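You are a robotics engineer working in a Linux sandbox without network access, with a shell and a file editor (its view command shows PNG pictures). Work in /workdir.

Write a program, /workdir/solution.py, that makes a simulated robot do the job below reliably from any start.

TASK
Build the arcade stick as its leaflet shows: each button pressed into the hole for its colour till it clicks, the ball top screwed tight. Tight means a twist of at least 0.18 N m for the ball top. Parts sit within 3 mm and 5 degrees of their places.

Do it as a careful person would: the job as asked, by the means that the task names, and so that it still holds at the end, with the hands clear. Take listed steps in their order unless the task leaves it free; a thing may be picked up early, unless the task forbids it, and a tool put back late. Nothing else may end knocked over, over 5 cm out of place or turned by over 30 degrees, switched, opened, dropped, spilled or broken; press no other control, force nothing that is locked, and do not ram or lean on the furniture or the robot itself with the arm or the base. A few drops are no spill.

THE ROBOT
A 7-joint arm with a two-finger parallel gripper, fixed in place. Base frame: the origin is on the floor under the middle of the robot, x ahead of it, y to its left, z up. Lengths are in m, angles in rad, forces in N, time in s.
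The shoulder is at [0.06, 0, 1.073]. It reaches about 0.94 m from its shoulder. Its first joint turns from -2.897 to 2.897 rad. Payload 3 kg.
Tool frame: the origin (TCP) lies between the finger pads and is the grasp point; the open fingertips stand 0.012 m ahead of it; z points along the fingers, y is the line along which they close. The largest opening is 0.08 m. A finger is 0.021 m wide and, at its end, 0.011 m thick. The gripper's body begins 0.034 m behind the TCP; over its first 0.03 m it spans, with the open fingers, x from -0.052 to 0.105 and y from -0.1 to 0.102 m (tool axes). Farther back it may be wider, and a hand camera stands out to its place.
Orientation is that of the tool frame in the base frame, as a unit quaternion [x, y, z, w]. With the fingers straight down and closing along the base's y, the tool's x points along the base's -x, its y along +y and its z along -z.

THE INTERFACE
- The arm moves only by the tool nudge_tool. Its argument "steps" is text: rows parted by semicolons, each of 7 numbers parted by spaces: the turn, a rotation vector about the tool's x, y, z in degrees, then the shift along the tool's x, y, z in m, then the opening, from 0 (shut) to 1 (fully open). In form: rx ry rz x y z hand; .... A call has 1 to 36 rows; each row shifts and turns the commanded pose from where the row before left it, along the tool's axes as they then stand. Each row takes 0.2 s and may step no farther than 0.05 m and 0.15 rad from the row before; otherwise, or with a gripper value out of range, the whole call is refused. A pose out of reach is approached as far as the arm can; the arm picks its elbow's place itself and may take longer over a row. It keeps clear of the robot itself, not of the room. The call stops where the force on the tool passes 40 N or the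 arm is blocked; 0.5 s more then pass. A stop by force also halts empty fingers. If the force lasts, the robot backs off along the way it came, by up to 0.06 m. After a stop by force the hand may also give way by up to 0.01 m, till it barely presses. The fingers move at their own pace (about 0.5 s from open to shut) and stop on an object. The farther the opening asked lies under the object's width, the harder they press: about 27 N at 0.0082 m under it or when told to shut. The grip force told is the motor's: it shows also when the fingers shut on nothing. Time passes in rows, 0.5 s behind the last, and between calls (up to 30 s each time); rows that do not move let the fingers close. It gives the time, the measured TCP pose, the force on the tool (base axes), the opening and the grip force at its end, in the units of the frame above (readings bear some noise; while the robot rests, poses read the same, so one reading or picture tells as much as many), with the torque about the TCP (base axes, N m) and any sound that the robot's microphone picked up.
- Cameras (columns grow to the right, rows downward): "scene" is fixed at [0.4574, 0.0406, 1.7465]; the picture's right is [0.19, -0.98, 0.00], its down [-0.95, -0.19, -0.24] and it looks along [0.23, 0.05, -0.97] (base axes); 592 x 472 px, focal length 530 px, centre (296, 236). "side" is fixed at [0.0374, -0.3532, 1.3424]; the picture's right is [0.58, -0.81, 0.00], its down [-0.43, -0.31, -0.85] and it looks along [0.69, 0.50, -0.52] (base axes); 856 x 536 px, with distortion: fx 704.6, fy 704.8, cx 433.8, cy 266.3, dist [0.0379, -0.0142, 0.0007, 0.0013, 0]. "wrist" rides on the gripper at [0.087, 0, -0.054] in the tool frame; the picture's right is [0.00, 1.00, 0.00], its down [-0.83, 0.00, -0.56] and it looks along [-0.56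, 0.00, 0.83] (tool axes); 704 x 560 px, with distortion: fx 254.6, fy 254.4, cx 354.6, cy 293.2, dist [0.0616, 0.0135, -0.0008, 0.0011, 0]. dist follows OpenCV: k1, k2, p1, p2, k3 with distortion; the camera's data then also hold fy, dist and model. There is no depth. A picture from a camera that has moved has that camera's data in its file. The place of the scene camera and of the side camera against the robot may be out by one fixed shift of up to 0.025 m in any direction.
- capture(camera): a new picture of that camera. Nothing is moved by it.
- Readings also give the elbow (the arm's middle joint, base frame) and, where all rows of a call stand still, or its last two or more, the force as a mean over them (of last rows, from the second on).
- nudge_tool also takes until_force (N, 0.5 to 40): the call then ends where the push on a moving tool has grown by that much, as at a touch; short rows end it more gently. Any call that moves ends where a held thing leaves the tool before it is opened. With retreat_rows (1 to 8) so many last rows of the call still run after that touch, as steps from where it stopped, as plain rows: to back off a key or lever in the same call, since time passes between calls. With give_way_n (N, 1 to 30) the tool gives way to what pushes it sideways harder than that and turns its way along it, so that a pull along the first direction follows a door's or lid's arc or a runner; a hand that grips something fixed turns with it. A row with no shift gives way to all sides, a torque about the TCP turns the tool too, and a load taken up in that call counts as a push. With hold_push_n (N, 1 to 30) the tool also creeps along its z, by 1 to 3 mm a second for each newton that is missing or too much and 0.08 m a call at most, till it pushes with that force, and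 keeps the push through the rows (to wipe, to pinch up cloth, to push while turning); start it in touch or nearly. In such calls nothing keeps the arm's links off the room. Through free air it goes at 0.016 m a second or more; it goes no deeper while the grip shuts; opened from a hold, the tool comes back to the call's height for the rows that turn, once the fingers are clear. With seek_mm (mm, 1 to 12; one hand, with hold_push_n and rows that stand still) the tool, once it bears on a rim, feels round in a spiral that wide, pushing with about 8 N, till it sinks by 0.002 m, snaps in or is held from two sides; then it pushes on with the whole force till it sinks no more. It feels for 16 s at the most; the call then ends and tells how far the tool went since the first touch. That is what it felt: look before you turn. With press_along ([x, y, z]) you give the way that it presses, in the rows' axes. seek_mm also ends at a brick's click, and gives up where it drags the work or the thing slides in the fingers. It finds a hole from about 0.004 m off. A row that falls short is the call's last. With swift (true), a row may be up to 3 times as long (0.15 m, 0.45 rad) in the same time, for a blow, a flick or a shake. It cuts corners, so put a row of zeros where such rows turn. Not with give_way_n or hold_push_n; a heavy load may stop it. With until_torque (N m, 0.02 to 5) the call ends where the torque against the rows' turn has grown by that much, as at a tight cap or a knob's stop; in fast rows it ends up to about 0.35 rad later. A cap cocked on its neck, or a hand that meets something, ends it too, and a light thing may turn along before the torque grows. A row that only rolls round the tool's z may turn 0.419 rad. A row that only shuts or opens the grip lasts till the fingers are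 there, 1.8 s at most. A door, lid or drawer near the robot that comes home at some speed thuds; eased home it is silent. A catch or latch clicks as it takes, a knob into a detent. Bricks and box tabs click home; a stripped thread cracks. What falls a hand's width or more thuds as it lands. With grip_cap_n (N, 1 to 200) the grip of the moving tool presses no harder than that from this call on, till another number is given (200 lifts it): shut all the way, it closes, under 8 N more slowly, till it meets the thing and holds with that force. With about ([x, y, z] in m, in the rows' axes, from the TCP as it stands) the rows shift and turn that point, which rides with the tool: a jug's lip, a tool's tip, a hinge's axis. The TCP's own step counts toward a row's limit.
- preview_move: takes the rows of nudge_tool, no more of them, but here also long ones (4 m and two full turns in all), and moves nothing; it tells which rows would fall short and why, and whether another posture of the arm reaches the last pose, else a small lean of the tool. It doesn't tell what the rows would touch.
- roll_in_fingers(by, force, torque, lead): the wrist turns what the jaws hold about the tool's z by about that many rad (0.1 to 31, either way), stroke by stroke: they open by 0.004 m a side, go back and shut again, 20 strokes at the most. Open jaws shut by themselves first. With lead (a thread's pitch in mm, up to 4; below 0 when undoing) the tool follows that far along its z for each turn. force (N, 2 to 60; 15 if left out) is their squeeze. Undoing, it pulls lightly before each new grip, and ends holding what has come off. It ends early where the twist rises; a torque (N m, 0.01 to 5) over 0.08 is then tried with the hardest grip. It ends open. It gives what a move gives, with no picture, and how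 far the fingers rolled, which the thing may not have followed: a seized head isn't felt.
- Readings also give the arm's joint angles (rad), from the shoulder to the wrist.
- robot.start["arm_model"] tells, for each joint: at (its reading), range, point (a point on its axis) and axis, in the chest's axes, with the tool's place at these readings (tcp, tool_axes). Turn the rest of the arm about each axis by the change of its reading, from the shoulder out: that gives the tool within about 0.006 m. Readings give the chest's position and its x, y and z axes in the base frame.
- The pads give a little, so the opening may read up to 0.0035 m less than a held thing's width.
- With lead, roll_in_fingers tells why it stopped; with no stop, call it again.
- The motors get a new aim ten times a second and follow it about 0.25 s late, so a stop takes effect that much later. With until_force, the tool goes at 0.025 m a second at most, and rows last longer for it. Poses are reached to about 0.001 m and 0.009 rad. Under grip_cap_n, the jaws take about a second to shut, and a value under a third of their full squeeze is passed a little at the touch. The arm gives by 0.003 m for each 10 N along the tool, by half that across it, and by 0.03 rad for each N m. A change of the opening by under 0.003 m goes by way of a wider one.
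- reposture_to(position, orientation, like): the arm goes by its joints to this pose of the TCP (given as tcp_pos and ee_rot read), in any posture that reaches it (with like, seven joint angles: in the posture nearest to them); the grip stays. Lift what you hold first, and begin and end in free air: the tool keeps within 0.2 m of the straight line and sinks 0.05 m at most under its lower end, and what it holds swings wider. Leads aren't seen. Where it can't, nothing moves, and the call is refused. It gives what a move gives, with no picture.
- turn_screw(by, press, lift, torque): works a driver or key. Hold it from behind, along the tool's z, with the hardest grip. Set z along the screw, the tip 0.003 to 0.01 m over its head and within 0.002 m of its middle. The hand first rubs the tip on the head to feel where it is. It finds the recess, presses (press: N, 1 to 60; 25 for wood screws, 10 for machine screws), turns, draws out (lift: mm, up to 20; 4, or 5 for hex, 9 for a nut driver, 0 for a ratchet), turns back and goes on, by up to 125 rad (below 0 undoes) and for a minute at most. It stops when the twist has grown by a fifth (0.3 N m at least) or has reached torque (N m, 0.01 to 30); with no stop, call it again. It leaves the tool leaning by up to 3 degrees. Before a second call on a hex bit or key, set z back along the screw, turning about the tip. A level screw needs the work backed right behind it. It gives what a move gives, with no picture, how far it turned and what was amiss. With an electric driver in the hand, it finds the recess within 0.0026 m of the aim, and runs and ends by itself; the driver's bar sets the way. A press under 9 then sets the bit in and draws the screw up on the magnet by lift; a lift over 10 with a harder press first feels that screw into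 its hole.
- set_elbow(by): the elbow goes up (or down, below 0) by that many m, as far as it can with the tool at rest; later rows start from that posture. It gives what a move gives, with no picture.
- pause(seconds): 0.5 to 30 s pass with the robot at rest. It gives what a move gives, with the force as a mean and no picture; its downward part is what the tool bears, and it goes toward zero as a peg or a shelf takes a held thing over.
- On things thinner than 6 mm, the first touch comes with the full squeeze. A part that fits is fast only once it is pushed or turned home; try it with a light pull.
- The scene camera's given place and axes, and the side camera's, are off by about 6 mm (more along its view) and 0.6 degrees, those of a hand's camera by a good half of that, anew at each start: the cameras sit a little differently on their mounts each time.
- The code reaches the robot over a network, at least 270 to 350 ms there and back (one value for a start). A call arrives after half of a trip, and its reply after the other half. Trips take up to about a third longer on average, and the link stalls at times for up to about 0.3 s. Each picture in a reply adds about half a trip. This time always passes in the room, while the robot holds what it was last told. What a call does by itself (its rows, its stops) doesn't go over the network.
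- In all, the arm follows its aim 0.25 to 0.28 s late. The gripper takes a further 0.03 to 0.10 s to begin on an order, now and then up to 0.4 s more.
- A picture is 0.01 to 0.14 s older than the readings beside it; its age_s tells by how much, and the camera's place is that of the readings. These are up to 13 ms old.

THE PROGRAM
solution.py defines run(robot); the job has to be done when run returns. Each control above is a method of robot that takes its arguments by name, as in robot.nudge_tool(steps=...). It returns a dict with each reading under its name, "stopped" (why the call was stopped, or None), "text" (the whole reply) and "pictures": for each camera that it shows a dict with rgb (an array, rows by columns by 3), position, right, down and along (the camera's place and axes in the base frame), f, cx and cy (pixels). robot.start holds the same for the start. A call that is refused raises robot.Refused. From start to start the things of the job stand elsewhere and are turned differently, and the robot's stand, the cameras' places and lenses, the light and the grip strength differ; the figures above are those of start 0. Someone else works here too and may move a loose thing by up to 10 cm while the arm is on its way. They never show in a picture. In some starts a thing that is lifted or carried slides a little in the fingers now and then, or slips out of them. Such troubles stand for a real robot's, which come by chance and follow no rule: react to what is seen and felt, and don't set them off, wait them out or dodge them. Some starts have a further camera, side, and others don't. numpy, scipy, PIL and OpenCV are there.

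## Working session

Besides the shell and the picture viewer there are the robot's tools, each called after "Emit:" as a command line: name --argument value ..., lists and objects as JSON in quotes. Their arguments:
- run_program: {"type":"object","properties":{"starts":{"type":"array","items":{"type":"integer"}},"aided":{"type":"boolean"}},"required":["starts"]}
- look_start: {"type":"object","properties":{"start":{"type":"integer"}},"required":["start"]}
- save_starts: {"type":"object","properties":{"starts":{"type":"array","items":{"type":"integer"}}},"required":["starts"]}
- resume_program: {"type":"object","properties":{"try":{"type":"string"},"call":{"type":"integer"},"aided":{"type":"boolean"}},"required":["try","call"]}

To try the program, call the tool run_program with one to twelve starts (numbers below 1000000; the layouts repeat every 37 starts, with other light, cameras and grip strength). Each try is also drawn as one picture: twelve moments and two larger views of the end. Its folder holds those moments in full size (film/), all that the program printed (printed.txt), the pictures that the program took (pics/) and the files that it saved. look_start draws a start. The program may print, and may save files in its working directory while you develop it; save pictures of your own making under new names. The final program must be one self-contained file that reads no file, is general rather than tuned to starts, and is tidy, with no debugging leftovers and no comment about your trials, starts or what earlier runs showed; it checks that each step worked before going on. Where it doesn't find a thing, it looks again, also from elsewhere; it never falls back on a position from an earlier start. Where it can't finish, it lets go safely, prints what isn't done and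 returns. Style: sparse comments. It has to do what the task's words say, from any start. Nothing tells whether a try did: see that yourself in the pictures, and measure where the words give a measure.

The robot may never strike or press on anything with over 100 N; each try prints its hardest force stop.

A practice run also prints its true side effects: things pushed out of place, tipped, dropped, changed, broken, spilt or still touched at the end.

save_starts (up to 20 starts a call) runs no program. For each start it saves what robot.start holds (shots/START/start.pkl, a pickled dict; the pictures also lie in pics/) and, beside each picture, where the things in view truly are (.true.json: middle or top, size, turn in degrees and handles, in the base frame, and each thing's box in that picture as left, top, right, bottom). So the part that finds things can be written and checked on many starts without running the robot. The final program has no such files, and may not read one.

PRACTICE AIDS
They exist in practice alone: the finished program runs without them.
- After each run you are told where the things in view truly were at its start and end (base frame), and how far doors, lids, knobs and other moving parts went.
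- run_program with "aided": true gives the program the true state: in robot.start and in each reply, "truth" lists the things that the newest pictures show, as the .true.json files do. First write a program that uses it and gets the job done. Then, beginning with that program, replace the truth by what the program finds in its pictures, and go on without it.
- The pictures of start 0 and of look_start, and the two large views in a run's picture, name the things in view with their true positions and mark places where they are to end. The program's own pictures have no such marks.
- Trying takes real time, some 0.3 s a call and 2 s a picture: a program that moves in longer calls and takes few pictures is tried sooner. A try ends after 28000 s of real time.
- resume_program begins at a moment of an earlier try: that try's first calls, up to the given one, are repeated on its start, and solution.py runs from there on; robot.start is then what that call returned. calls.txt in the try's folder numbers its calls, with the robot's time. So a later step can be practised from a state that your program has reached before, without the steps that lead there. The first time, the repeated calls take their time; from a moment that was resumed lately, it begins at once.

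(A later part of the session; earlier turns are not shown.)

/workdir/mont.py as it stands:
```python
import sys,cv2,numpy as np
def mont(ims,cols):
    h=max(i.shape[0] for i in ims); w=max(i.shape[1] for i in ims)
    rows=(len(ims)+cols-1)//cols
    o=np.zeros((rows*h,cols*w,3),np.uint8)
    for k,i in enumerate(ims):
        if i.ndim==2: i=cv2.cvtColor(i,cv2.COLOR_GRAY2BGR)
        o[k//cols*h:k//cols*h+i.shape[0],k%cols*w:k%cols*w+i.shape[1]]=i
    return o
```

View /workdir/v/a.png

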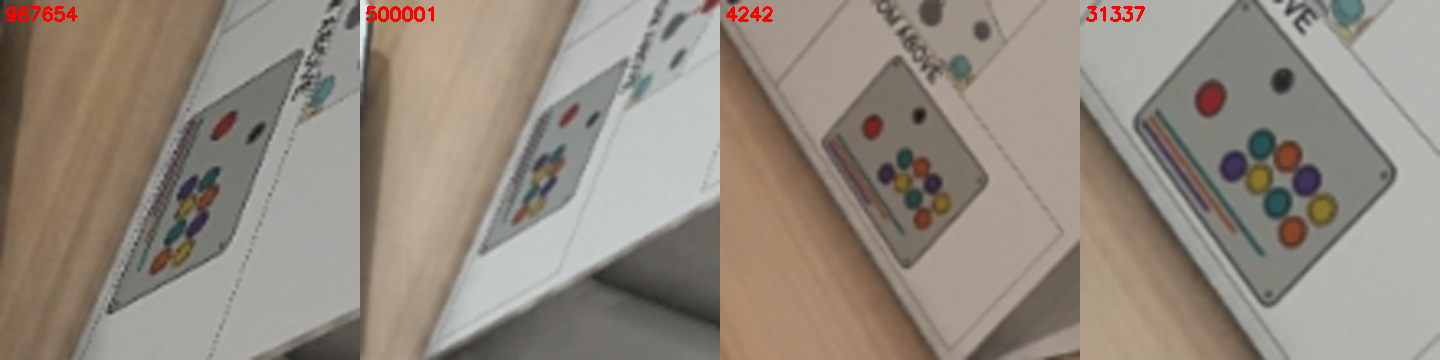

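Emit:
run_program --starts '[149,152,157,160,161,166,180,183,163,154,179,158]' --aided true

```text
start 149: the program ran to its end; ended at 1256 s after 316 calls; force stops 1, the hardest at 40 N; side effects: none; picture: runs/039_start149/film.png
truly, at the start (base frame, m): arcade stick case middle [0.551, 0.173, 0.786], turned -12.0 degrees; shaft sleeve middle [0.336, 0.428, 0.754], turned -54.0 degrees; dust washer middle [0.64, 0.437, 0.763], turned -74.0 degrees; arcade button middle [0.386, 0.383, 0.753], turned 100.0 degrees; arcade button middle [0.351, 0.2, 0.753], turned -160.0 degrees; arcade button middle [0.642, 0.587, 0.753], turned -119.0 degrees; arcade button middle [0.418, 0.535, 0.753], turned 43.0 degrees; arcade button middle [0.395, 0.445, 0.753], turned -135.0 degrees; arcade button middle [0.478, 0.459, 0.753], turned -155.0 degrees; arcade button middle [0.321, 0.303, 0.753], turned 129.0 degrees; arcade button middle [0.386, 0.6, 0.753], turned 5.0 degrees; small start button middle [0.493, 0.546, 0.753], turned -64.0 degrees; ball top middle [0.567, 0.506, 0.756], turned -106.0 degrees; thumb nut middle [0.375, -0.03, 0.762], turned -90.0 degrees; memory stick middle [0.498, -0.031, 0.769], turned -90.0 degrees; peg stand middle [0.638, 0.442, 0.753], turned -74.0 degrees
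truly, at the end (base frame, m): arcade stick case middle [0.55, 0.173, 0.786], turned -13.0 degrees; shaft sleeve middle [0.465, 0.184, 0.808], turned -53.0 degrees; dust washer middle [0.465, 0.184, 0.795], turned -74.0 degrees; arcade button middle [0.553, 0.178, 0.789], turned 99.0 degrees; arcade button middle [0.589, 0.184, 0.789], turned -144.0 degrees; arcade button middle [0.538, 0.141, 0.789], turned -117.0 degrees; arcade button middle [0.573, 0.148, 0.789], turned 43.0 degrees; arcade button middle [0.624, 0.176, 0.789], turned -135.0 degrees; arcade button middle [0.658, 0.163, 0.789], turned -153.0 degrees; arcade button middle [0.609, 0.14, 0.789], turned 130.0 degrees; arcade button middle [0.642, 0.126, 0.789], turned -47.0 degrees; small start button middle [0.533, 0.244, 0.789], turned -156.0 degrees; ball top middle [0.465, 0.183, 0.838], turned -23.0 degrees; memory stick middle [0.498, -0.031, 0.769], turned -90.0 degrees; memory stick middle [0.498, -0.081, 0.769], turned -90.0 degrees; glue stick middle [0.725, 0.015, 0.788], turned -90.0 degrees
again@45: DROP start desk
The arcade stick is built.
calls 316 pics 88 simt 1255.3 cpu 225

start 152: the program ran to its end; ended at 1604 s after 409 calls; force stops 2, the hardest at 40 N; side effects: none; picture: runs/039_start152/film.png
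truly, at the start (base frame, m): arcade stick case middle [0.441, 0.195, 0.786], turned -89.0 degrees; shaft sleeve middle [0.682, 0.452, 0.754], turned 176.0 degrees; dust washer middle [0.618, 0.435, 0.763], turned -90.0 degrees; arcade button middle [0.47, 0.472, 0.753], turned 133.0 degrees; arcade button middle [0.378, 0.39, 0.753], turned 105.0 degrees; arcade button middle [0.693, 0.392, 0.753], turned -167.0 degrees; arcade button middle [0.352, 0.479, 0.753], turned -84.0 degrees; arcade button middle [0.412, 0.526, 0.753], turned -88.0 degrees; arcade button middle [0.673, 0.226, 0.753], turned 126.0 degrees; arcade button middle [0.538, 0.48, 0.753], turned -6.0 degrees; arcade button middle [0.451, 0.401, 0.753], turned -101.0 degrees; small start button middle [0.351, 0.565, 0.753], turned 21.0 degrees; ball top middle [0.409, 0.598, 0.756], turned 118.0 degrees
truly, at the end (base frame, m): arcade stick case middle [0.44, 0.195, 0.786], turned -89.0 degrees; shaft sleeve middle [0.43, 0.279, 0.808], turned 177.0 degrees; dust washer middle [0.43, 0.279, 0.795], turned -90.0 degrees; arcade button middle [0.446, 0.193, 0.789], turned 134.0 degrees; arcade button middle [0.417, 0.094, 0.789], turned 105.0 degrees; arcade button middle [0.461, 0.124, 0.789], turned -115.0 degrees; arcade button middle [0.421, 0.166, 0.789], turned -83.0 degrees; arcade button middle [0.407, 0.199, 0.789], turned -140.0 degrees; arcade button middle [0.456, 0.087, 0.789], turned 148.0 degrees; arcade button middle [0.422, 0.13, 0.789], turned -8.0 degrees; arcade button middle [0.461, 0.16, 0.789], turned -71.0 degrees; small start button middle [0.505, 0.228, 0.789], turned -174.0 degrees; ball top middle [0.43, 0.279, 0.838], turned 163.0 degrees; peg stand middle [0.618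, 0.44, 0.753], turned -90.0 degrees; memory stick middle [0.498, -0.031, 0.769], turned -90.0 degrees; memory stick middle [0.498, -0.081, 0.769], turned -90.0 degrees
again@45: DROP start desk
again@98: the button does not click
The arcade stick is built.
calls 409 pics 113 simt 1602.9 cpu 316

start 157: the program ran to its end; ended at 1317 s after 341 calls; force stops 1, the hardest at 40 N; side effects: none; picture: runs/039_start157/film.png
truly, at the start (base frame, m): arcade stick case middle [0.429, 0.206, 0.786], turned -88.0 degrees; shaft sleeve middle [0.675, 0.454, 0.754], turned 1.0 degrees; dust washer middle [0.609, 0.44, 0.763], turned -92.0 degrees; arcade button middle [0.395, 0.605, 0.753], turned -138.0 degrees; arcade button middle [0.433, 0.483, 0.753], turned 141.0 degrees; arcade button middle [0.701, 0.403, 0.753], turned 153.0 degrees; arcade button middle [0.345, 0.45, 0.753], turned -51.0 degrees; arcade button middle [0.404, 0.546, 0.753], turned -82.0 degrees; arcade button middle [0.54, 0.425, 0.753], turned -84.0 degrees; arcade button middle [0.599, 0.604, 0.753], turned -64.0 degrees; arcade button middle [0.524, 0.511, 0.753], turned 163.0 degrees; small start button middle [0.373, 0.395, 0.753], turned -7.0 degrees; ball top middle [0.605, 0.24, 0.756], turned -138.0 degrees
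truly, at the end (base frame, m): arcade stick case middle [0.45, 0.148, 0.786], turned -91.0 degrees; shaft sleeve middle [0.445, 0.233, 0.808], turned 0.0 degrees; dust washer middle [0.444, 0.234, 0.795], turned -92.0 degrees; arcade button middle [0.43, 0.084, 0.789], turned -174.0 degrees; arcade button middle [0.47, 0.112, 0.789], turned 142.0 degrees; arcade button middle [0.469, 0.076, 0.789], turned 78.0 degrees; arcade button middle [0.431, 0.12, 0.789], turned -51.0 degrees; arcade button middle [0.418, 0.154, 0.789], turned -126.0 degrees; arcade button middle [0.462, 0.04, 0.789], turned -134.0 degrees; arcade button middle [0.456, 0.146, 0.789], turned -63.0 degrees; arcade button middle [0.423, 0.048, 0.789], turned 172.0 degrees; small start button middle [0.517, 0.178, 0.789], turned -156.0 degrees; ball top middle [0.445, 0.233, 0.838], turned -34.0 degrees; memory stick middle [0.498, -0.031, 0.769], turned -90.0 degrees; thumb nut middle [0.375, -0.03, 0.762], turned -90.0 degrees; peg stand middle [0.609, 0.445, 0.753], turned -92.0 degrees
again@52: DROP start desk
The arcade stick is built.
calls 341 pics 92 simt 1316.2 cpu 228

start 160: the program ran to its end; ended at 1276 s after 319 calls; force stops 0; side effects: none; picture: runs/039_start160/film.png
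truly, at the start (base frame, m): arcade stick case middle [0.353, 0.386, 0.786], turned -42.0 degrees; shaft sleeve middle [0.178, 0.66, 0.754], turned -77.0 degrees; dust washer middle [0.253, 0.716, 0.763], turned -45.0 degrees; arcade button middle [0.084, 0.621, 0.753], turned 134.0 degrees; arcade button middle [0.158, 0.464, 0.753], turned 134.0 degrees; arcade button middle [0.158, 0.551, 0.753], turned 177.0 degrees; arcade button middle [0.0, 0.619, 0.753], turned 55.0 degrees; arcade button middle [0.071, 0.493, 0.753], turned -67.0 degrees; arcade button middle [0.492, 0.499, 0.753], turned -165.0 degrees; arcade button middle [0.024, 0.557, 0.753], turned 147.0 degrees; arcade button middle [0.134, 0.797, 0.753], turned 136.0 degrees; small start button middle [0.126, 0.402, 0.753], turned -173.0 degrees; ball top middle [0.107, 0.703, 0.756], turned -170.0 degrees
truly, at the end (base frame, m): arcade stick case middle [0.353, 0.385, 0.786], turned -42.0 degrees; shaft sleeve middle [0.284, 0.436, 0.808], turned -73.0 degrees; dust washer middle [0.285, 0.436, 0.795], turned -43.0 degrees; arcade button middle [0.358, 0.389, 0.789], turned 135.0 degrees; arcade button middle [0.392, 0.377, 0.789], turned 134.0 degrees; arcade button middle [0.419, 0.353, 0.789], turned 94.0 degrees; arcade button middle [0.361, 0.352, 0.789], turned 15.0 degrees; arcade button middle [0.327, 0.364, 0.789], turned -69.0 degrees; arcade button middle [0.442, 0.324, 0.789], turned 135.0 degrees; arcade button middle [0.388, 0.328, 0.789], turned 148.0 degrees; arcade button middle [0.411, 0.3, 0.789], turned -7.0 degrees; small start button middle [0.372, 0.456, 0.789], turned -127.0 degrees; ball top middle [0.284, 0.436, 0.838], turned 177.0 degrees; memory stick middle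 [0.516, 0.259, 0.769], turned -45.0 degrees; peg stand middle [0.249, 0.72, 0.753], turned -45.0 degrees; thumb nut middle [0.428, 0.173, 0.762], turned -45.0 degrees
again@45: DROP start desk
The arcade stick is built.
calls 319 pics 89 simt 1274.9 cpu 272

start 161: the program ran to its end; ended at 1291 s after 330 calls; force stops 2, the hardest at 40 N; side effects: none; picture: runs/039_start161/film.png
truly, at the start (base frame, m): arcade stick case middle [0.479, 0.179, 0.786], turned 12.0 degrees; shaft sleeve middle [0.543, 0.488, 0.754], turned -159.0 degrees; dust washer middle [0.62, 0.435, 0.763], turned -90.0 degrees; arcade button middle [0.618, 0.595, 0.753], turned 99.0 degrees; arcade button middle [0.496, 0.51, 0.753], turned -23.0 degrees; arcade button middle [0.552, 0.58, 0.753], turned 125.0 degrees; arcade button middle [0.413, 0.484, 0.753], turned 12.0 degrees; arcade button middle [0.343, 0.539, 0.753], turned 153.0 degrees; arcade button middle [0.679, 0.581, 0.753], turned -94.0 degrees; arcade button middle [0.41, 0.56, 0.753], turned -57.0 degrees; arcade button middle [0.433, 0.388, 0.753], turned -78.0 degrees; small start button middle [0.532, 0.403, 0.753], turned 49.0 degrees; ball top middle [0.486, 0.593, 0.756], turned -112.0 degrees
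truly, at the end (base frame, m): arcade stick case middle [0.479, 0.179, 0.786], turned 12.0 degrees; shaft sleeve middle [0.397, 0.154, 0.808], turned -148.0 degrees; dust washer middle [0.396, 0.154, 0.795], turned -89.0 degrees; arcade button middle [0.546, 0.174, 0.789], turned 134.0 degrees; arcade button middle [0.582, 0.176, 0.789], turned -21.0 degrees; arcade button middle [0.481, 0.146, 0.789], turned 115.0 degrees; arcade button middle [0.581, 0.215, 0.789], turned 12.0 degrees; arcade button middle [0.545, 0.214, 0.789], turned 116.0 degrees; arcade button middle [0.51, 0.167, 0.789], turned -51.0 degrees; arcade button middle [0.479, 0.186, 0.789], turned -57.0 degrees; arcade button middle [0.509, 0.206, 0.789], turned -138.0 degrees; small start button middle [0.434, 0.237, 0.789], turned 33.0 degrees; ball top middle [0.397, 0.154, 0.838], turned -84.0 degrees; thumb nut middle [0.375, -0.03, 0.762], turned -90.0 degrees; memory stick middle [0.498, -0.031, 0.769], turned -90.0 degrees; thumb nut middle [0.375, -0.066, 0.762], turned -90.0 degrees
again@43: DROP start desk
The arcade stick is built.
calls 330 pics 89 simt 1289.9 cpu 260

start 166: the program ran to its end; ended at 2246 s after 584 calls; force stops 0; side effects: none; picture: runs/039_start166/film.png
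truly, at the start (base frame, m): arcade stick case middle [0.397, 0.365, 0.786], turned -35.0 degrees; shaft sleeve middle [0.536, 0.514, 0.754], turned -112.0 degrees; dust washer middle [0.3, 0.703, 0.763], turned -47.0 degrees; arcade button middle [0.107, 0.663, 0.753], turned -163.0 degrees; arcade button middle [0.27, 0.554, 0.753], turned -14.0 degrees; arcade button middle [0.261, 0.638, 0.753], turned -176.0 degrees; arcade button middle [0.151, 0.595, 0.753], turned -154.0 degrees; arcade button middle [0.202, 0.669, 0.753], turned 4.0 degrees; arcade button middle [0.171, 0.731, 0.753], turned -109.0 degrees; arcade button middle [0.08, 0.555, 0.753], turned 144.0 degrees; arcade button middle [0.189, 0.514, 0.753], turned -176.0 degrees; small start button middle [0.283, 0.823, 0.753], turned 86.0 degrees; ball top middle [0.455, 0.617, 0.756], turned 151.0 degrees
truly, at the end (base frame, m): arcade stick case middle [0.455, 0.405, 0.786], turned -37.0 degrees; shaft sleeve middle [0.383, 0.45, 0.808], turned -112.0 degrees; dust washer middle [0.382, 0.45, 0.795], turned -47.0 degrees; arcade button middle [0.495, 0.351, 0.789], turned 164.0 degrees; arcade button middle [0.495, 0.399, 0.789], turned -104.0 degrees; arcade button middle [0.524, 0.378, 0.789], turned 116.0 degrees; arcade button middle [0.466, 0.372, 0.789], turned 125.0 degrees; arcade button middle [0.431, 0.381, 0.789], turned -79.0 degrees; arcade button middle [0.549, 0.351, 0.789], turned 132.0 degrees; arcade button middle [0.46, 0.408, 0.789], turned 147.0 degrees; arcade button middle [0.52, 0.324, 0.789], turned 175.0 degrees; small start button middle [0.469, 0.477, 0.789], turned 86.0 degrees; ball top middle [0.382, 0.45, 0.838], turned -112.0 degrees; memory stick middle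 [0.586, 0.259, 0.769], turned -45.0 degrees; peg stand middle [0.297, 0.707, 0.753], turned -47.0 degrees; thumb nut middle [0.499, 0.173, 0.762], turned -45.0 degrees
again@54: DROP start desk
again@179: the part slipped out of the fingers
again@267: the fingers missed the part
again@321: the fingers missed the part
again@446: the part slipped out of the fingers
The arcade stick is built.
calls 584 pics 190 simt 2245.7 cpu 532

start 180: the program ran to its end; ended at 1620 s after 407 calls; force stops 1, the hardest at 40 N; side effects: none; picture: runs/039_start180/film.png
truly, at the start (base frame, m): arcade stick case middle [0.463, 0.16, 0.786], turned -90.0 degrees; shaft sleeve middle [0.563, 0.55, 0.754], turned 58.0 degrees; dust washer middle [0.595, 0.413, 0.763], turned -90.0 degrees; arcade button middle [0.344, 0.411, 0.753], turned -170.0 degrees; arcade button middle [0.305, 0.292, 0.753], turned 20.0 degrees; arcade button middle [0.695, 0.352, 0.753], turned 149.0 degrees; arcade button middle [0.508, 0.354, 0.753], turned -63.0 degrees; arcade button middle [0.361, 0.356, 0.753], turned 178.0 degrees; arcade button middle [0.465, 0.51, 0.753], turned -46.0 degrees; arcade button middle [0.668, 0.532, 0.753], turned 170.0 degrees; arcade button middle [0.686, 0.12, 0.753], turned -11.0 degrees; small start button middle [0.406, 0.43, 0.753], turned 29.0 degrees; ball top middle [0.679, 0.424, 0.756], turned -5.0 degrees; peg stand middle [0.595, 0.418, 0.753], turned -90.0 degrees; memory stick middle [0.498, -0.081, 0.769], turned -90.0 degrees; leaflet middle [0.841, 0.273, 0.873], turned -89.0 degrees
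truly, at the end (base frame, m): arcade stick case middle [0.462, 0.16, 0.786], turned -90.0 degrees; shaft sleeve middle [0.453, 0.245, 0.808], turned 58.0 degrees; dust washer middle [0.453, 0.244, 0.795], turned -89.0 degrees; arcade button middle [0.468, 0.158, 0.789], turned -170.0 degrees; arcade button middle [0.438, 0.059, 0.789], turned 19.0 degrees; arcade button middle [0.429, 0.164, 0.789], turned 150.0 degrees; arcade button middle [0.477, 0.052, 0.789], turned -63.0 degrees; arcade button middle [0.483, 0.088, 0.789], turned 149.0 degrees; arcade button middle [0.443, 0.131, 0.789], turned -43.0 degrees; arcade button middle [0.444, 0.095, 0.789], turned 133.0 degrees; arcade button middle [0.482, 0.124, 0.789], turned -85.0 degrees; small start button middle [0.528, 0.192, 0.789], turned 177.0 degrees; ball top middle [0.453, 0.245, 0.838], turned 84.0 degrees; peg stand middle [0.595, 0.418, 0.753], turned -90.0 degrees; memory stick middle [0.498, -0.081, 0.769], turned -90.0 degrees; thumb nut middle [0.375, -0.08, 0.762], turned -90.0 degrees
again@45: DROP start desk
The arcade stick is built.
calls 407 pics 113 simt 1619.0 cpu 316

start 183: the program ran to its end; ended at 1778 s after 464 calls; force stops 4, the hardest at 40 N; side effects: as washer is still touched; picture: runs/039_start183/film.png
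truly, at the start (base frame, m): arcade stick case middle [0.45, -0.136, 0.786], turned -137.0 degrees; shaft sleeve middle [0.642, -0.053, 0.747], turned 30.0 degrees; dust washer middle [0.736, -0.046, 0.763], turned -146.0 degrees; arcade button middle [0.667, -0.234, 0.753], turned 172.0 degrees; arcade button middle [0.486, 0.083, 0.753], turned -131.0 degrees; arcade button middle [0.79, 0.115, 0.753], turned 8.0 degrees; arcade button middle [0.66, 0.068, 0.753], turned 121.0 degrees; arcade button middle [0.554, 0.138, 0.753], turned 137.0 degrees; arcade button middle [0.754, -0.158, 0.753], turned 70.0 degrees; arcade button middle [0.604, -0.197, 0.753], turned -163.0 degrees; arcade button middle [0.89, 0.016, 0.753], turned -143.0 degrees; small start button middle [0.595, -0.027, 0.753], turned 118.0 degrees; ball top middle [0.697, 0.216, 0.756], turned 30.0 degrees
truly, at the end (base frame, m): arcade stick case middle [0.45, -0.136, 0.786], turned -137.0 degrees; shaft sleeve middle [0.507, -0.072, 0.808], turned 82.0 degrees; dust washer middle [0.348, -0.268, 0.939], turned -161.0 degrees; arcade button middle [0.39, -0.166, 0.789], turned 172.0 degrees; arcade button middle [0.438, -0.175, 0.789], turned -126.0 degrees; arcade button middle [0.431, -0.109, 0.789], turned 60.0 degrees; arcade button middle [0.416, -0.142, 0.789], turned 122.0 degrees; arcade button middle [0.412, -0.2, 0.789], turned 36.0 degrees; arcade button middle [0.381, -0.22, 0.789], turned 104.0 degrees; arcade button middle [0.453, -0.142, 0.789], turned -163.0 degrees; arcade button middle [0.36, -0.187, 0.789], turned -179.0 degrees; small start button middle [0.519, -0.163, 0.789], turned 16.0 degrees; ball top middle [0.697, 0.216, 0.756], turned 30.0 degrees; memory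 stick middle [0.33, -0.304, 0.769], turned -135.0 degrees; memory stick middle [0.295, -0.339, 0.769], turned -135.0 degrees; thumb nut middle [0.244, -0.216, 0.762], turned -135.0 degrees
again@45: DROP start desk
again@381: the part slipped out of the fingers
Stopped: no washer part can be found.
Not done: washer, ball
calls 464 pics 145 simt 1777.9 cpu 413

start 163: the program ran to its end; ended at 1465 s after 364 calls; force stops 0; side effects: none; picture: runs/039_start163/film.png
truly, at the start (base frame, m): arcade stick case middle [0.442, 0.122, 0.786], turned -92.0 degrees; shaft sleeve middle [0.455, 0.335, 0.754], turned -176.0 degrees; dust washer middle [0.575, 0.4, 0.763], turned -96.0 degrees; arcade button middle [0.311, 0.436, 0.753], turned 175.0 degrees; arcade button middle [0.273, 0.549, 0.753], turned -175.0 degrees; arcade button middle [0.609, 0.268, 0.753], turned 92.0 degrees; arcade button middle [0.478, 0.428, 0.753], turned 56.0 degrees; arcade button middle [0.443, 0.492, 0.753], turned -1.0 degrees; arcade button middle [0.298, 0.362, 0.753], turned 123.0 degrees; arcade button middle [0.365, 0.469, 0.753], turned -179.0 degrees; arcade button middle [0.36, 0.344, 0.753], turned 34.0 degrees; small start button middle [0.416, 0.308, 0.753], turned 14.0 degrees; ball top middle [0.479, 0.489, 0.756], turned -10.0 degrees
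truly, at the end (base frame, m): arcade stick case middle [0.441, 0.122, 0.786], turned -91.0 degrees; shaft sleeve middle [0.434, 0.207, 0.808], turned -176.0 degrees; dust washer middle [0.434, 0.206, 0.795], turned -96.0 degrees; arcade button middle [0.447, 0.12, 0.789], turned 177.0 degrees; arcade button middle [0.414, 0.022, 0.789], turned -142.0 degrees; arcade button middle [0.459, 0.05, 0.789], turned 7.0 degrees; arcade button middle [0.453, 0.014, 0.789], turned 79.0 degrees; arcade button middle [0.408, 0.128, 0.789], turned 1.0 degrees; arcade button middle [0.421, 0.094, 0.789], turned 123.0 degrees; arcade button middle [0.42, 0.058, 0.789], turned 119.0 degrees; arcade button middle [0.46, 0.086, 0.789], turned 26.0 degrees; small start button middle [0.507, 0.152, 0.789], turned -38.0 degrees; ball top middle [0.435, 0.207, 0.838], turned -78.0 degrees; peg stand middle [0.576, 0.405, 0.753], turned -96.0 degrees; memory stick middle [0.448, -0.081, 0.769], turned -90.0 degrees; leaflet middle [0.768, 0.259, 0.873], turned -87.0 degrees
again@45: DROP start desk
The arcade stick is built.
calls 364 pics 101 simt 1464.2 cpu 279

start 154: the program ran to its end; ended at 2648 s after 703 calls; force stops 1, the hardest at 40 N; side effects: none; picture: runs/039_start154/film.png
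truly, at the start (base frame, m): arcade stick case middle [0.391, 0.272, 0.786], turned -89.0 degrees; shaft sleeve middle [0.43, 0.547, 0.754], turned -110.0 degrees; dust washer middle [0.541, 0.498, 0.763], turned -90.0 degrees; arcade button middle [0.32, 0.479, 0.753], turned 65.0 degrees; arcade button middle [0.393, 0.673, 0.753], turned -56.0 degrees; arcade button middle [0.627, 0.444, 0.753], turned -134.0 degrees; arcade button middle [0.455, 0.615, 0.753], turned 71.0 degrees; arcade button middle [0.369, 0.583, 0.753], turned 70.0 degrees; arcade button middle [0.653, 0.609, 0.753], turned -13.0 degrees; arcade button middle [0.428, 0.49, 0.753], turned -91.0 degrees; arcade button middle [0.59, 0.241, 0.753], turned -18.0 degrees; small start button middle [0.655, 0.315, 0.753], turned -160.0 degrees; ball top middle [0.568, 0.645, 0.756], turned -73.0 degrees; memory stick middle [0.448, 0.019, 0.769], turned -90.0 degrees; memory stick middle [0.448, -0.031, 0.769], turned -90.0 degrees; thumb nut middle [0.325, 0.02, 0.762], turned -90.0 degrees
truly, at the end (base frame, m): arcade stick case middle [0.391, 0.272, 0.786], turned -89.0 degrees; shaft sleeve middle [0.43, 0.547, 0.754], turned -110.0 degrees; dust washer middle [0.541, 0.498, 0.763], turned -90.0 degrees; arcade button middle [0.373, 0.207, 0.789], turned 35.0 degrees; arcade button middle [0.412, 0.237, 0.789], turned -56.0 degrees; arcade button middle [0.412, 0.201, 0.789], turned -171.0 degrees; arcade button middle [0.407, 0.165, 0.789], turned 71.0 degrees; arcade button middle [0.358, 0.276, 0.789], turned -19.0 degrees; arcade button middle [0.372, 0.243, 0.789], turned -64.0 degrees; arcade button middle [0.397, 0.27, 0.789], turned -91.0 degrees; arcade button middle [0.598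, 0.206, 0.753], turned -23.0 degrees; small start button middle [0.456, 0.305, 0.789], turned -176.0 degrees; ball top middle [0.568, 0.645, 0.756], turned -73.0 degrees; glue stick middle [0.675, 0.065, 0.788], turned -90.0 degrees; cotton bud pot middle [0.77, 0.08, 0.787], turned -90.0 degrees; leaflet middle [0.8, 0.351, 0.873], turned -88.0 degrees
again@45: DROP start desk
again@74: the fingers missed the part
again@107: the fingers missed the part
again@186: the part slipped out of the fingers
again@244: the fingers met something
again@343: the part slipped out of the fingers
again@479: the part slipped out of the fingers
again@529: the part slipped out of the fingers
Stopped: too long for practice.
Not done: orange button, sleeve, washer, ball
calls 703 pics 226 simt 2647.9 cpu 656

start 179: the program ran to its end; ended at 1270 s after 326 calls; force stops 6, the hardest at 41 N; side effects: none; picture: runs/039_start179/film.png
truly, at the start (base frame, m): arcade stick case middle [0.332, 0.299, 0.786], turned -46.0 degrees; shaft sleeve middle [0.168, 0.482, 0.754], turned -172.0 degrees; dust washer middle [0.263, 0.591, 0.763], turned -49.0 degrees; arcade button middle [0.081, 0.528, 0.753], turned 127.0 degrees; arcade button middle [0.203, 0.439, 0.753], turned -104.0 degrees; arcade button middle [0.154, 0.569, 0.753], turned 67.0 degrees; arcade button middle [0.068, 0.673, 0.753], turned -179.0 degrees; arcade button middle [0.259, 0.706, 0.753], turned -2.0 degrees; arcade button middle [0.09, 0.356, 0.753], turned -95.0 degrees; arcade button middle [0.249, 0.499, 0.753], turned 126.0 degrees; arcade button middle [0.155, 0.407, 0.753], turned -131.0 degrees; small start button middle [0.019, 0.583, 0.753], turned 91.0 degrees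; ball top middle [0.12, 0.633, 0.756], turned -44.0 degrees; memory stick middle [0.516, 0.189, 0.769], turned -45.0 degrees; glue stick middle [0.643, 0.382, 0.788], turned -45.0 degrees; memory stick middle [0.551, 0.153, 0.769], turned -45.0 degrees
truly, at the end (base frame, m): arcade stick case middle [0.28, 0.263, 0.786], turned -39.0 degrees; shaft sleeve middle [0.209, 0.31, 0.808], turned -168.0 degrees; dust washer middle [0.209, 0.31, 0.795], turned -44.0 degrees; arcade button middle [0.319, 0.208, 0.789], turned 78.0 degrees; arcade button middle [0.32, 0.256, 0.789], turned -99.0 degrees; arcade button middle [0.348, 0.234, 0.789], turned 71.0 degrees; arcade button middle [0.29, 0.23, 0.789], turned -166.0 degrees; arcade button middle [0.256, 0.24, 0.789], turned 3.0 degrees; arcade button middle [0.373, 0.206, 0.789], turned -91.0 degrees; arcade button middle [0.285, 0.266, 0.789], turned 130.0 degrees; arcade button middle [0.343, 0.18, 0.789], turned -127.0 degrees; small start button middle [0.297, 0.334, 0.789], turned 50.0 degrees; ball top middle [0.209, 0.31, 0.838], turned -15.0 degrees; peg stand middle [0.26, 0.595, 0.753], turned -49.0 degrees; thumb nut middle [0.428, 0.103, 0.762], turned -45.0 degrees; memory stick middle [0.516, 0.189, 0.769], turned -45.0 degrees
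again@45: DROP start desk
The arcade stick is built.
calls 326 pics 88 simt 1269.2 cpu 236

start 158: the program ran to its end; ended at 1520 s after 377 calls; force stops 0; side effects: none; picture: runs/039_start158/film.png
truly, at the start (base frame, m): arcade stick case middle [0.48, 0.249, 0.786], turned -94.0 degrees; shaft sleeve middle [0.74, 0.489, 0.754], turned -125.0 degrees; dust washer middle [0.662, 0.512, 0.763], turned -95.0 degrees; arcade button middle [0.532, 0.499, 0.753], turned 177.0 degrees; arcade button middle [0.461, 0.492, 0.753], turned 128.0 degrees; arcade button middle [0.58, 0.557, 0.753], turned 19.0 degrees; arcade button middle [0.482, 0.559, 0.753], turned 15.0 degrees; arcade button middle [0.548, 0.635, 0.753], turned -45.0 degrees; arcade button middle [0.744, 0.359, 0.753], turned 0.0 degrees; arcade button middle [0.385, 0.51, 0.753], turned 40.0 degrees; arcade button middle [0.749, 0.549, 0.753], turned -170.0 degrees; small start button middle [0.68, 0.223, 0.753], turned 87.0 degrees; ball top middle [0.56, 0.584, 0.757], turned -119.0 degrees
truly, at the end (base frame, m): arcade stick case middle [0.48, 0.249, 0.786], turned -94.0 degrees; shaft sleeve middle [0.477, 0.334, 0.808], turned -125.0 degrees; dust washer middle [0.476, 0.334, 0.795], turned -95.0 degrees; arcade button middle [0.485, 0.246, 0.789], turned 177.0 degrees; arcade button middle [0.497, 0.212, 0.789], turned 94.0 degrees; arcade button middle [0.495, 0.176, 0.789], turned -14.0 degrees; arcade button middle [0.459, 0.221, 0.789], turned 14.0 degrees; arcade button middle [0.447, 0.256, 0.789], turned -128.0 degrees; arcade button middle [0.487, 0.14, 0.789], turned 36.0 degrees; arcade button middle [0.457, 0.185, 0.789], turned 41.0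 degrees; arcade button middle [0.448, 0.15, 0.789], turned 93.0 degrees; small start button middle [0.547, 0.276, 0.789], turned 83.0 degrees; ball top middle [0.477, 0.334, 0.838], turned 170.0 degrees; peg stand middle [0.662, 0.517, 0.753], turned -95.0 degrees; thumb nut middle [0.425, 0.02, 0.762], turned -90.0 degrees; memory stick middle [0.548, 0.019, 0.769], turned -90.0 degrees
again@43: DROP start desk
again@318: the thread does not take
The arcade stick is built.
calls 377 pics 110 simt 1519.3 cpu 269
```

```bash
cd /workdir; cat lg.py; python lg.py 183 368 392 | cut -c1-230; grep -h EXAMINE runs/039_*/log.txt | awk '{print $2,$3,$NF}' | sort | uniq -c
```

```text
import sys,re,glob
# lg.py START|dir [from] [to] [pattern]
d=sorted(glob.glob('runs/*_start%s/log.txt'%sys.argv[1]))[-1][:-8] if sys.argv[1].isdigit() else sys.argv[1]
a,b=(int(sys.argv[2]),int(sys.argv[3])) if len(sys.argv)>3 else (0,10**6)
pat=sys.argv[4] if len(sys.argv)>4 else ''
n=0
for l in open(d+'/log.txt'):
    m=re.match(r'(\d+) ',l)
    if m: n=int(m.group(1))
    if not a<=n<=b: continue
    l=re.sub(r"\['mean force[^\]]*\]'\]",'',l.rstrip())
    l=re.sub(r"'mean force[^\]]*\]',? ?",'',l)
    l=re.sub(r" q \[[^\]]*\]",'',l)
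    l=re.sub(r"nudge (move<)*",'',l)
    l=re.sub(r"stopped in row (\d+): the force on the tool changed.*",r'TOUCH\1',l)
    l=re.sub(r"'stops so far[^']*',? ?",'',l).replace('[]','')
    l=re.sub(r"\s+",' ',l)
    l=re.sub(r"loose [^|]*",'',l) if 'loose' not in pat else l
    if re.search(pat,l): print(l[:200])
368 seek<insert<bring t1420 rows 2 [506.6 -72.4 820.5] F [0.4, 0.0, -0.2] Mz 0.0 w13.4 ['the tool went since the first touch: [-0.0001, -0.0008, -0.0258]', 'stopped in row 2: it sank and bears again, 
369 let_go<insert<bring t1422 rows 2 [506.6 -72.4 820.5] F [-0.1, 1.1, 0.6] Mz 0.02 w19.5 
370 insert t1423 rows 5 [507. -72.1 840.7] F [0.2, 0.2, -0.1] Mz -0.02 w19.5 
 plan [506.1 -72.2 930.2] spin 0 pitch 0 legs 4 gaps [99 99 99 99 99 99 99 99 85 99]
371 travel t1430 rows 23 [506. -72.4 930.1] F [0.0, 0.3, 0.0] Mz 0.0 w19.5 
372 LOOK #102 ['view_from_above', 'is_in_place'] cpu299
 case True [ 450.7 -135.8 793.8] [0.7 0.2] 
 plan [737. -46.5 769.2] spin -5 pitch 0 legs 4 gaps [99 99 99 83 16 99 99 53 99 5]
373 close_in t1435 rows 10 [736.1 -45.6 878.5] F [0.7, 0.4, -0.1] Mz 0.02 w51.3 
374 LOOK #103 ['close_in', 'pick'] cpu302
 case False [ 450.7 -135.8 793.8] [0.7 0.2] | near washer [736.5 -46. 763.2] err[ 0.5 -0. 0.2] tilt0
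 plan [736.5 -46. 769.2] spin -5 pitch 0 legs 4 gaps [99 99 99 83 16 99 99 53 99 5]
375 feel<close_in t1447 rows 36 [737.2 -46.9 814.3] F [-0.5, -0.2, 0.7] Mz -0.01 w51.3 
376 feel<close_in t1450 rows 9 [736.9 -45.9 798.9] F [-0.2, 0.3, -0.1] Mz 0.0 w51.3 
377 LOOK #104 ['close_in', 'pick'] cpu305
 case False [ 450.7 -135.8 793.8] [0.7 0.2] | near washer [737. -46.3 763.2] err[ 1. -0.3 0.2] tilt0
 plan [737. -46.3 769.2] spin -5 pitch 0 legs 4 gaps [99 99 99 83 16 99 99 53 99 5]
378 feel<close_in t1458 rows 23 [736.5 -47.8 768.1] F [0.1, -0.7, 0.1] Mz 0.02 w51.3 
379 pick<pick_upright<bring t1460 rows 2 [736.5 -47.7 768.2] F [-0.6, -0.5, 0.1] Mz -0.02 w37.9 
380 pick t1462 rows 6 [737.3 -47. 882.2] F [0.6, -0.5, 0.6] Mz -0.01 w37.9 
 plan [506.6 -72.1 814.8] spin -0 pitch -0 legs 4 gaps [99 99 99 99 61 99 13 6 4 99]
381 line_up t1466 rows 10 [506. -72.5 878.1] F [0.0, 0.4, 0.0] Mz 0.03 w1.3 
!!!! SETBACK the part slipped out of the fingers
382 rise<recover t1467 rows 3 [506.1 -71.8 880.2] F [0.2, -0.3, -0.3] Mz -0.03 w1.3 
383 LOOK #105 ['recover', 'fit'] cpu308
 case True [ 450.8 -136. 793.8] [0.8 0. ] 
 plan [ 570.1 -177.4 1040.2] spin 0 pitch 0 legs 4 gaps [99 99 99 99 99 99 99 99 99 99]
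384 travel t1472 rows 10 [ 569.2 -179.3 1040.8] F [0.3, 0.2, 0.8] Mz -0.04 w1.3 
385 repos regroup<recover<fit t1473 rows 1 [ 569.2 -179.4 1040.8] F [-0.6, -0.4, 0.2] Mz -0.03 w1.3
 plan [ 450.8 -136. 980.2] spin 0 pitch 0 legs 4 gaps [99 99 99 99 99 99 99 99 99 99]
386 travel t1477 rows 8 [ 451.9 -135.9 980. ] F [0.2, -0.5, -0.2] Mz -0.04 w1.3 
387 LOOK #106 ['view_from_above', 'look_at_case'] cpu310
 case True [ 450.6 -135.8 793.8] [0.6 0.2] 
 plan [ 450.6 -135.8 950.2] spin -60 pitch 0 legs 4 gaps [99 99 99 99 99 99 99 99 99 99]
388 travel t1483 rows 13 [ 450.4 -136.2 949.4] F [-0.3, -0.4, 0.8] Mz 0.03 w1.3 
389 LOOK #107 ['view_from_above', 'has_strayed'] cpu312
 case True [ 450.6 -135.9 793.8] [0.6 0.1] 
 plan [ 450.6 -135.9 950.2] spin 60 pitch 0 legs 4 gaps [99 99 99 99 99 99 99 99 99 99]
390 travel t1490 rows 23 [ 450.2 -135.8 950.1] F [0.0, 0.3, 0.6] Mz 0.0 w1.3 
391 LOOK #108 ['view_from_above', 'has_strayed'] cpu313
 case True [ 450.6 -136.1 793.8] [ 0.6 -0.1] 
 plan [ 450.6 -136.1 950.2] spin 180 pitch 0 legs 4 gaps [99 99 99 99 99 99 99 99 99 99]
392 travel t1498 rows 23 [ 449.7 -135.8 949.8] F [-0.4, -0.8, 0.4] Mz 0.0 w1.3 
      1 orange lies tilt83
      2 orange stands tilt0
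      1 orange stands tilt180
     16 start lies tilt83
     14 start stands tilt0
      2 start stands tilt180
      2 start undecided tilt180
      1 yellow lies tilt138
      2 yellow lies tilt83
      3 yellow stands tilt0
      1 yellow stands tilt137
      1 yellow stands tilt180
      1 yellow undecided tilt139
```

```bash
cd /workdir; python rp.py 183 104,105,106 150,180,550,560 3; grep -h -B1 "SETBACK the part slipped" runs/03[0-9]_*/log.txt | grep -o " w[0-9.-]* " | sort | uniq -c; python lg.py 154 44 710 'SETBACK|EXAMINE|STRAY|DROP|NOPLAN|pick<|set_down<' | cut -c1-150 | head -90
```

```text
      7  w0.0 
      5  w0.1 
      2  w0.2 
      1  w1.3 
DROP start desk
!!!! SETBACK DROP start desk
 STRAY start None
 EXAMINE start lies err[-0.7 -0.7 0.4] tilt83
 NOPLAN [551.4 64. 758.9] 72
 NOPLAN [551.4 64. 758.9] 72
 NOPLAN [551.4 64. 758.9] 72
 NOPLAN [548.3 58.3 758.9] 72
 NOPLAN [548.3 58.3 758.9] 72
 NOPLAN [548.3 58.3 758.9] 72
 NOPLAN [548.3 58.3 758.9] 72
 NOPLAN [548.3 58.3 758.9] 72
 NOPLAN [548.3 58.3 758.9] 72
 NOPLAN [548.3 58.3 758.9] 72
 NOPLAN [548.3 58.3 758.9] 72
 NOPLAN [548.3 58.3 758.9] 72
 NOPLAN [551.4 64. 758.9] 72
 NOPLAN [551.4 64. 758.9] 72
 NOPLAN [551.4 64. 758.9] 72
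 NOPLAN [548.3 58.3 758.9] 72
 NOPLAN [548.3 58.3 758.9] 72
 NOPLAN [548.3 58.3 758.9] 72
 NOPLAN [548.3 58.3 758.9] 72
 NOPLAN [548.3 58.3 758.9] 72
 NOPLAN [548.3 58.3 758.9] 72
 NOPLAN [548.3 58.3 758.9] 72
 NOPLAN [548.3 58.3 758.9] 72
 NOPLAN [548.3 58.3 758.9] 72
 NOPLAN [551.4 64. 758.9] 72
 NOPLAN [551.4 64. 758.9] 72
 NOPLAN [551.4 64. 758.9] 72
 NOPLAN [548.3 58.3 758.9] 72
 NOPLAN [548.3 58.3 758.9] 72
 NOPLAN [548.3 58.3 758.9] 72
 NOPLAN [548.3 58.3 758.9] 72
 NOPLAN [548.3 58.3 758.9] 72
 NOPLAN [548.3 58.3 758.9] 72
 NOPLAN [548.3 58.3 758.9] 72
 NOPLAN [548.3 58.3 758.9] 72
 NOPLAN [548.3 58.3 758.9] 72
73 pick<pick_upright<bring t241 rows 2 [548.3 59.7 758.5] F [1.0, 0.1, 0.2] Mz -0.01 w29.3 
74 pick<pick_upright<bring t242 rows 2 [548.3 59.8 758.6] F [0.3, 0.5, -1.3] Mz 0.01 w47.0 
!!!! SETBACK the fingers missed the part
 STRAY start None
95 set_e regroup<pick<pick_upright t314 rows 1 [ 477.9 343.9 1041.4] F [-0.3, -0.3, -0.1] Mz 0.01 w47.0 ['out of reach, approached as far as the arm c
96 repos regroup<pick<pick_upright t316 rows 1 [ 477.9 343.9 1041.4] F [0.3, 0.1, -0.8] Mz 0.01 w47.0
 EXAMINE start lies err[ 0.1 -0.6 0.4] tilt83
 NOPLAN [550. 65.1 758.9] 72
 NOPLAN [550. 65.1 758.9] 72
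 NOPLAN [550. 65.1 758.9] 72
 NOPLAN [547.1 59.4 758.9] 72
 NOPLAN [547.1 59.4 758.9] 72
 NOPLAN [547.1 59.4 758.9] 72
 NOPLAN [547.1 59.4 758.9] 72
 NOPLAN [547.1 59.4 758.9] 72
 NOPLAN [547.1 59.4 758.9] 72
 NOPLAN [547.1 59.4 758.9] 72
 NOPLAN [547.1 59.4 758.9] 72
 NOPLAN [547.1 59.4 758.9] 72
 NOPLAN [550. 65.1 758.9] 72
 NOPLAN [550. 65.1 758.9] 72
 NOPLAN [550. 65.1 758.9] 72
 NOPLAN [547.1 59.4 758.9] 72
 NOPLAN [547.1 59.4 758.9] 72
 NOPLAN [547.1 59.4 758.9] 72
 NOPLAN [547.1 59.4 758.9] 72
 NOPLAN [547.1 59.4 758.9] 72
 NOPLAN [547.1 59.4 758.9] 72
 NOPLAN [547.1 59.4 758.9] 72
 NOPLAN [547.1 59.4 758.9] 72
 NOPLAN [547.1 59.4 758.9] 72
 NOPLAN [550. 65.1 758.9] 72
 NOPLAN [550. 65.1 758.9] 72
 NOPLAN [550. 65.1 758.9] 72
 NOPLAN [547.1 59.4 758.9] 72
 NOPLAN [547.1 59.4 758.9] 72
 NOPLAN [547.1 59.4 758.9] 72
 NOPLAN [547.1 59.4 758.9] 72
 NOPLAN [547.1 59.4 758.9] 72
 NOPLAN [547.1 59.4 758.9] 72
 NOPLAN [547.1 59.4 758.9] 72
 NOPLAN [547.1 59.4 758.9] 72
 NOPLAN [547.1 59.4 758.9] 72
106 pick<pick_upright<bring t358 rows 2 [547.9 60.5 756. ] F [0.4, -0.2, 0.3] Mz 0.0 w29.5 
107 pick<pick_upright<bring t359 rows 2 [547.9 60.5 756. ] F [0.1, -0.6, 0.1] Mz -0.04 w47.6 
!!!! SETBACK the fingers missed the part
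 STRAY start None
 EXAMINE start lies err[-0.6 -0.3 0.4] tilt83
 NOPLAN [541.9 68.7 758.9] 72
 NOPLAN [541.9 68.7 758.9] 72
```

View /workdir/v/a.png

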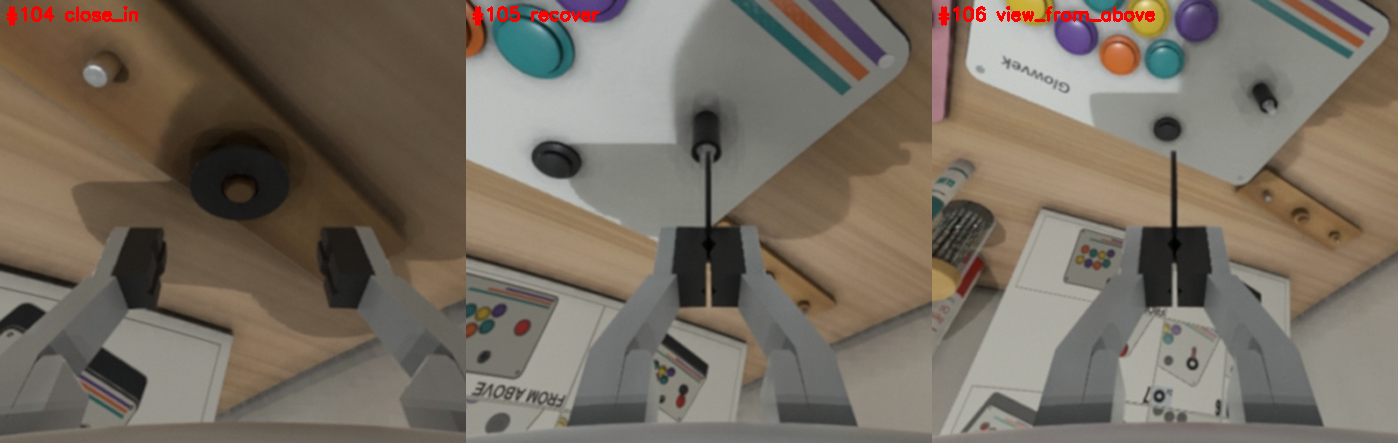

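```bash
cd /workdir; python lg.py 154 108 710 'SETBACK|EXAMINE|STRAY|pick<|let_go<set' | cut -c1-130 | grep -v "^[0-9]* \(set_e\|repos\)" | head -70
```

```text
 STRAY start None
 EXAMINE start lies err[-0.6 -0.3 0.4] tilt83
135 pick<pick_upright<bring t465 rows 2 [540.3 63.9 757.9] F [-0.1, -0.9, -0.1] Mz 0.01 w25.8 
142 let_go<set_down<pick_upright t502 rows 2 [568.1 175.1 757.5] F [0.3, -1.0, -0.2] Mz 0.0 w33.5 
 EXAMINE start lies err[-1.1 -0.9 0.4] tilt83
166 pick<pick_upright<bring t594 rows 2 [563.7 177.8 758.1] F [0.7, -0.7, 0.1] Mz 0.0 w25.9 
173 let_go<set_down<pick_upright t634 rows 2 [627.9 112.8 760.9] F [-0.2, 0.1, -0.4] Mz -0.02 w33.5 
 EXAMINE start stands err[-0.3 -0.2 0.6] tilt0
184 pick<pick_upright<bring t672 rows 2 [628.5 111.7 764.4] F [0.2, 0.2, 0.1] Mz 0.01 w25.5 
!!!! SETBACK the part slipped out of the fingers
 STRAY start None
 EXAMINE start undecided err[-1.1 1.9 0.4] tilt180
 EXAMINE start stands err[ 0. -0.4 0.6] tilt180
237 pick<pick_upright<bring t867 rows 2 [558.4 154.8 766.7] F [-0.6, -0.4, -0.3] Mz 0.0 w22.5 
238 pick<pick_upright<bring t868 rows 2 [558.4 154.8 766.7] F [-0.2, 0.0, 0.2] Mz 0.0 w38.5 
!!!! SETBACK the fingers met something
 STRAY start None
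269 pick<pick_upright<bring t992 rows 2 [558.4 155.2 758.2] F [0.5, -1.2, -0.1] Mz 0.01 w25.4 
276 let_go<set_down<pick_upright t1027 rows 2 [627.4 173.7 758.7] F [-0.3, -0.3, -0.1] Mz 0.0 w33.5 
 EXAMINE start undecided err[ 1.4 -0.3 0.6] tilt180
289 pick<pick_upright<bring t1083 rows 2 [644.3 179. 768.4] F [0.2, 0.2, -0.3] Mz 0.01 w22.3 
290 pick<pick_upright<bring t1085 rows 2 [644.3 178.9 768.4] F [0.1, -0.1, 0.2] Mz 0.0 w38.1 
297 pick<pick_upright<bring t1117 rows 2 [644.9 178.1 759.4] F [-0.5, 0.1, -0.3] Mz -0.01 w25.6 
306 let_go<set_down<pick_upright t1164 rows 2 [587.9 322.3 759.2] F [0.8, 0.4, -0.6] Mz 0.0 w33.7 
 EXAMINE start lies err[0.4 0.4 0.4] tilt83
321 pick<pick_upright<bring t1212 rows 2 [588. 324.1 753.7] F [1.4, 0.0, -0.4] Mz -0.01 w25.9 
328 let_go<set_down<pick_upright t1246 rows 2 [591.8 140.6 753.8] F [0.3, -0.6, 0.4] Mz -0.06 w33.7 
 EXAMINE start lies err[0.5 0.1 0.4] tilt83
341 pick<pick_upright<bring t1292 rows 2 [591. 141.1 754.9] F [-0.6, -0.5, 0.0] Mz 0.0 w26.1 
!!!! SETBACK the part slipped out of the fingers
 STRAY start None
 EXAMINE start lies err[ 0. -0.7 0.4] tilt83
371 pick<pick_upright<bring t1400 rows 2 [525. 132.5 757.9] F [0.4, -0.3, -0.4] Mz 0.0 w25.5 
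378 let_go<set_down<pick_upright t1436 rows 2 [590.7 140.9 757. ] F [0.2, -0.4, -0.5] Mz -0.02 w33.4 
 EXAMINE start lies err[ 0.2 -0.3 0.4] tilt83
391 pick<pick_upright<bring t1482 rows 2 [595.1 142. 755.2] F [1.0, 0.7, 0.5] Mz 0.01 w25.8 
398 let_go<set_down<pick_upright t1516 rows 2 [624.9 172.6 754.8] F [-1.0, -0.7, -0.3] Mz 0.01 w34.0 
 EXAMINE start lies err[0.3 0.4 0.4] tilt83
411 pick<pick_upright<bring t1561 rows 2 [626.9 174. 759.7] F [0.3, 0.0, -0.1] Mz 0.02 w25.4 
418 let_go<set_down<pick_upright t1594 rows 2 [600.8 146.3 764.9] F [-0.3, 0.3, 0.2] Mz 0.01 w33.5 
 EXAMINE start stands err[-0.3 -0.6 0.6] tilt0
438 pick<pick_upright<bring t1669 rows 2 [602.3 149.9 766.7] F [-0.2, 0.5, 0.4] Mz 0.0 w25.9 
456 pick<pick_upright<bring t1736 rows 2 [428. 489. 767.2] F [0.0, -0.4, 0.6] Mz -0.01 w31.8 
477 pick<pick_upright<bring t1806 rows 2 [588.2 240. 767.7] F [0.1, 0.4, 0.3] Mz 0.0 w31.3 
!!!! SETBACK the part slipped out of the fingers
 STRAY orange None
 EXAMINE orange stands err[ 0.1 -0.1 0.6] tilt180
 EXAMINE orange stands err[ 0.1 -0.8 0.6] tilt0
509 pick<pick_upright<bring t1912 rows 2 [568.2 191. 766.8] F [-0.2, -0.1, 1.0] Mz 0.0 w28.1 
510 pick<pick_upright<bring t1913 rows 2 [568.2 191. 766.8] F [-0.9, -0.5, -0.1] Mz 0.02 w44.3 
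 EXAMINE orange stands err[ 0.1 -1. 0.6] tilt0
527 pick<pick_upright<bring t1984 rows 2 [567.6 188.8 760.7] F [0.0, -0.8, 0.0] Mz -0.01 w31.5 
!!!! SETBACK the part slipped out of the fingers
 STRAY orange None
557 pick<pick_upright<bring t2104 rows 2 [392.9 674.1 767.1] F [-0.1, 0.5, 0.0] Mz -0.01 w31.8 
576 pick<pick_upright<bring t2173 rows 2 [627.5 444.1 768.2] F [-0.1, -0.7, -0.8] Mz 0.01 w31.5 
596 pick<pick_upright<bring t2246 rows 2 [454.7 614.9 766.8] F [-0.9, 0.1, 0.2] Mz -0.02 w31.6 
616 pick<pick_upright<bring t2320 rows 2 [368.3 583.7 766.8] F [0.6, 0.1, 2.6] Mz 0.0 w31.7 
635 pick<pick_upright<bring t2391 rows 2 [655. 610.6 769.4] F [0.0, 0.0, 0.4] Mz 0.0 w31.4 
654 pick<pick_upright<bring t2460 rows 2 [319.5 479.5 767. ] F [0.2, 0.0, 0.5] Mz -0.04 w31.4 
 EXAMINE orange lies err[-0.5 -0.4 0.3] tilt83
692 pick<pick_upright<bring t2600 rows 2 [626.9 221.5 759.7] F [-0.3, 0.3, 0.1] Mz 0.02 w31.8 
700 let_go<set_down<withdraw t2640 rows 2 [599.1 208.8 759.9] F [-0.8, 0.1, 0.1] Mz 0.01 w39.5 
```

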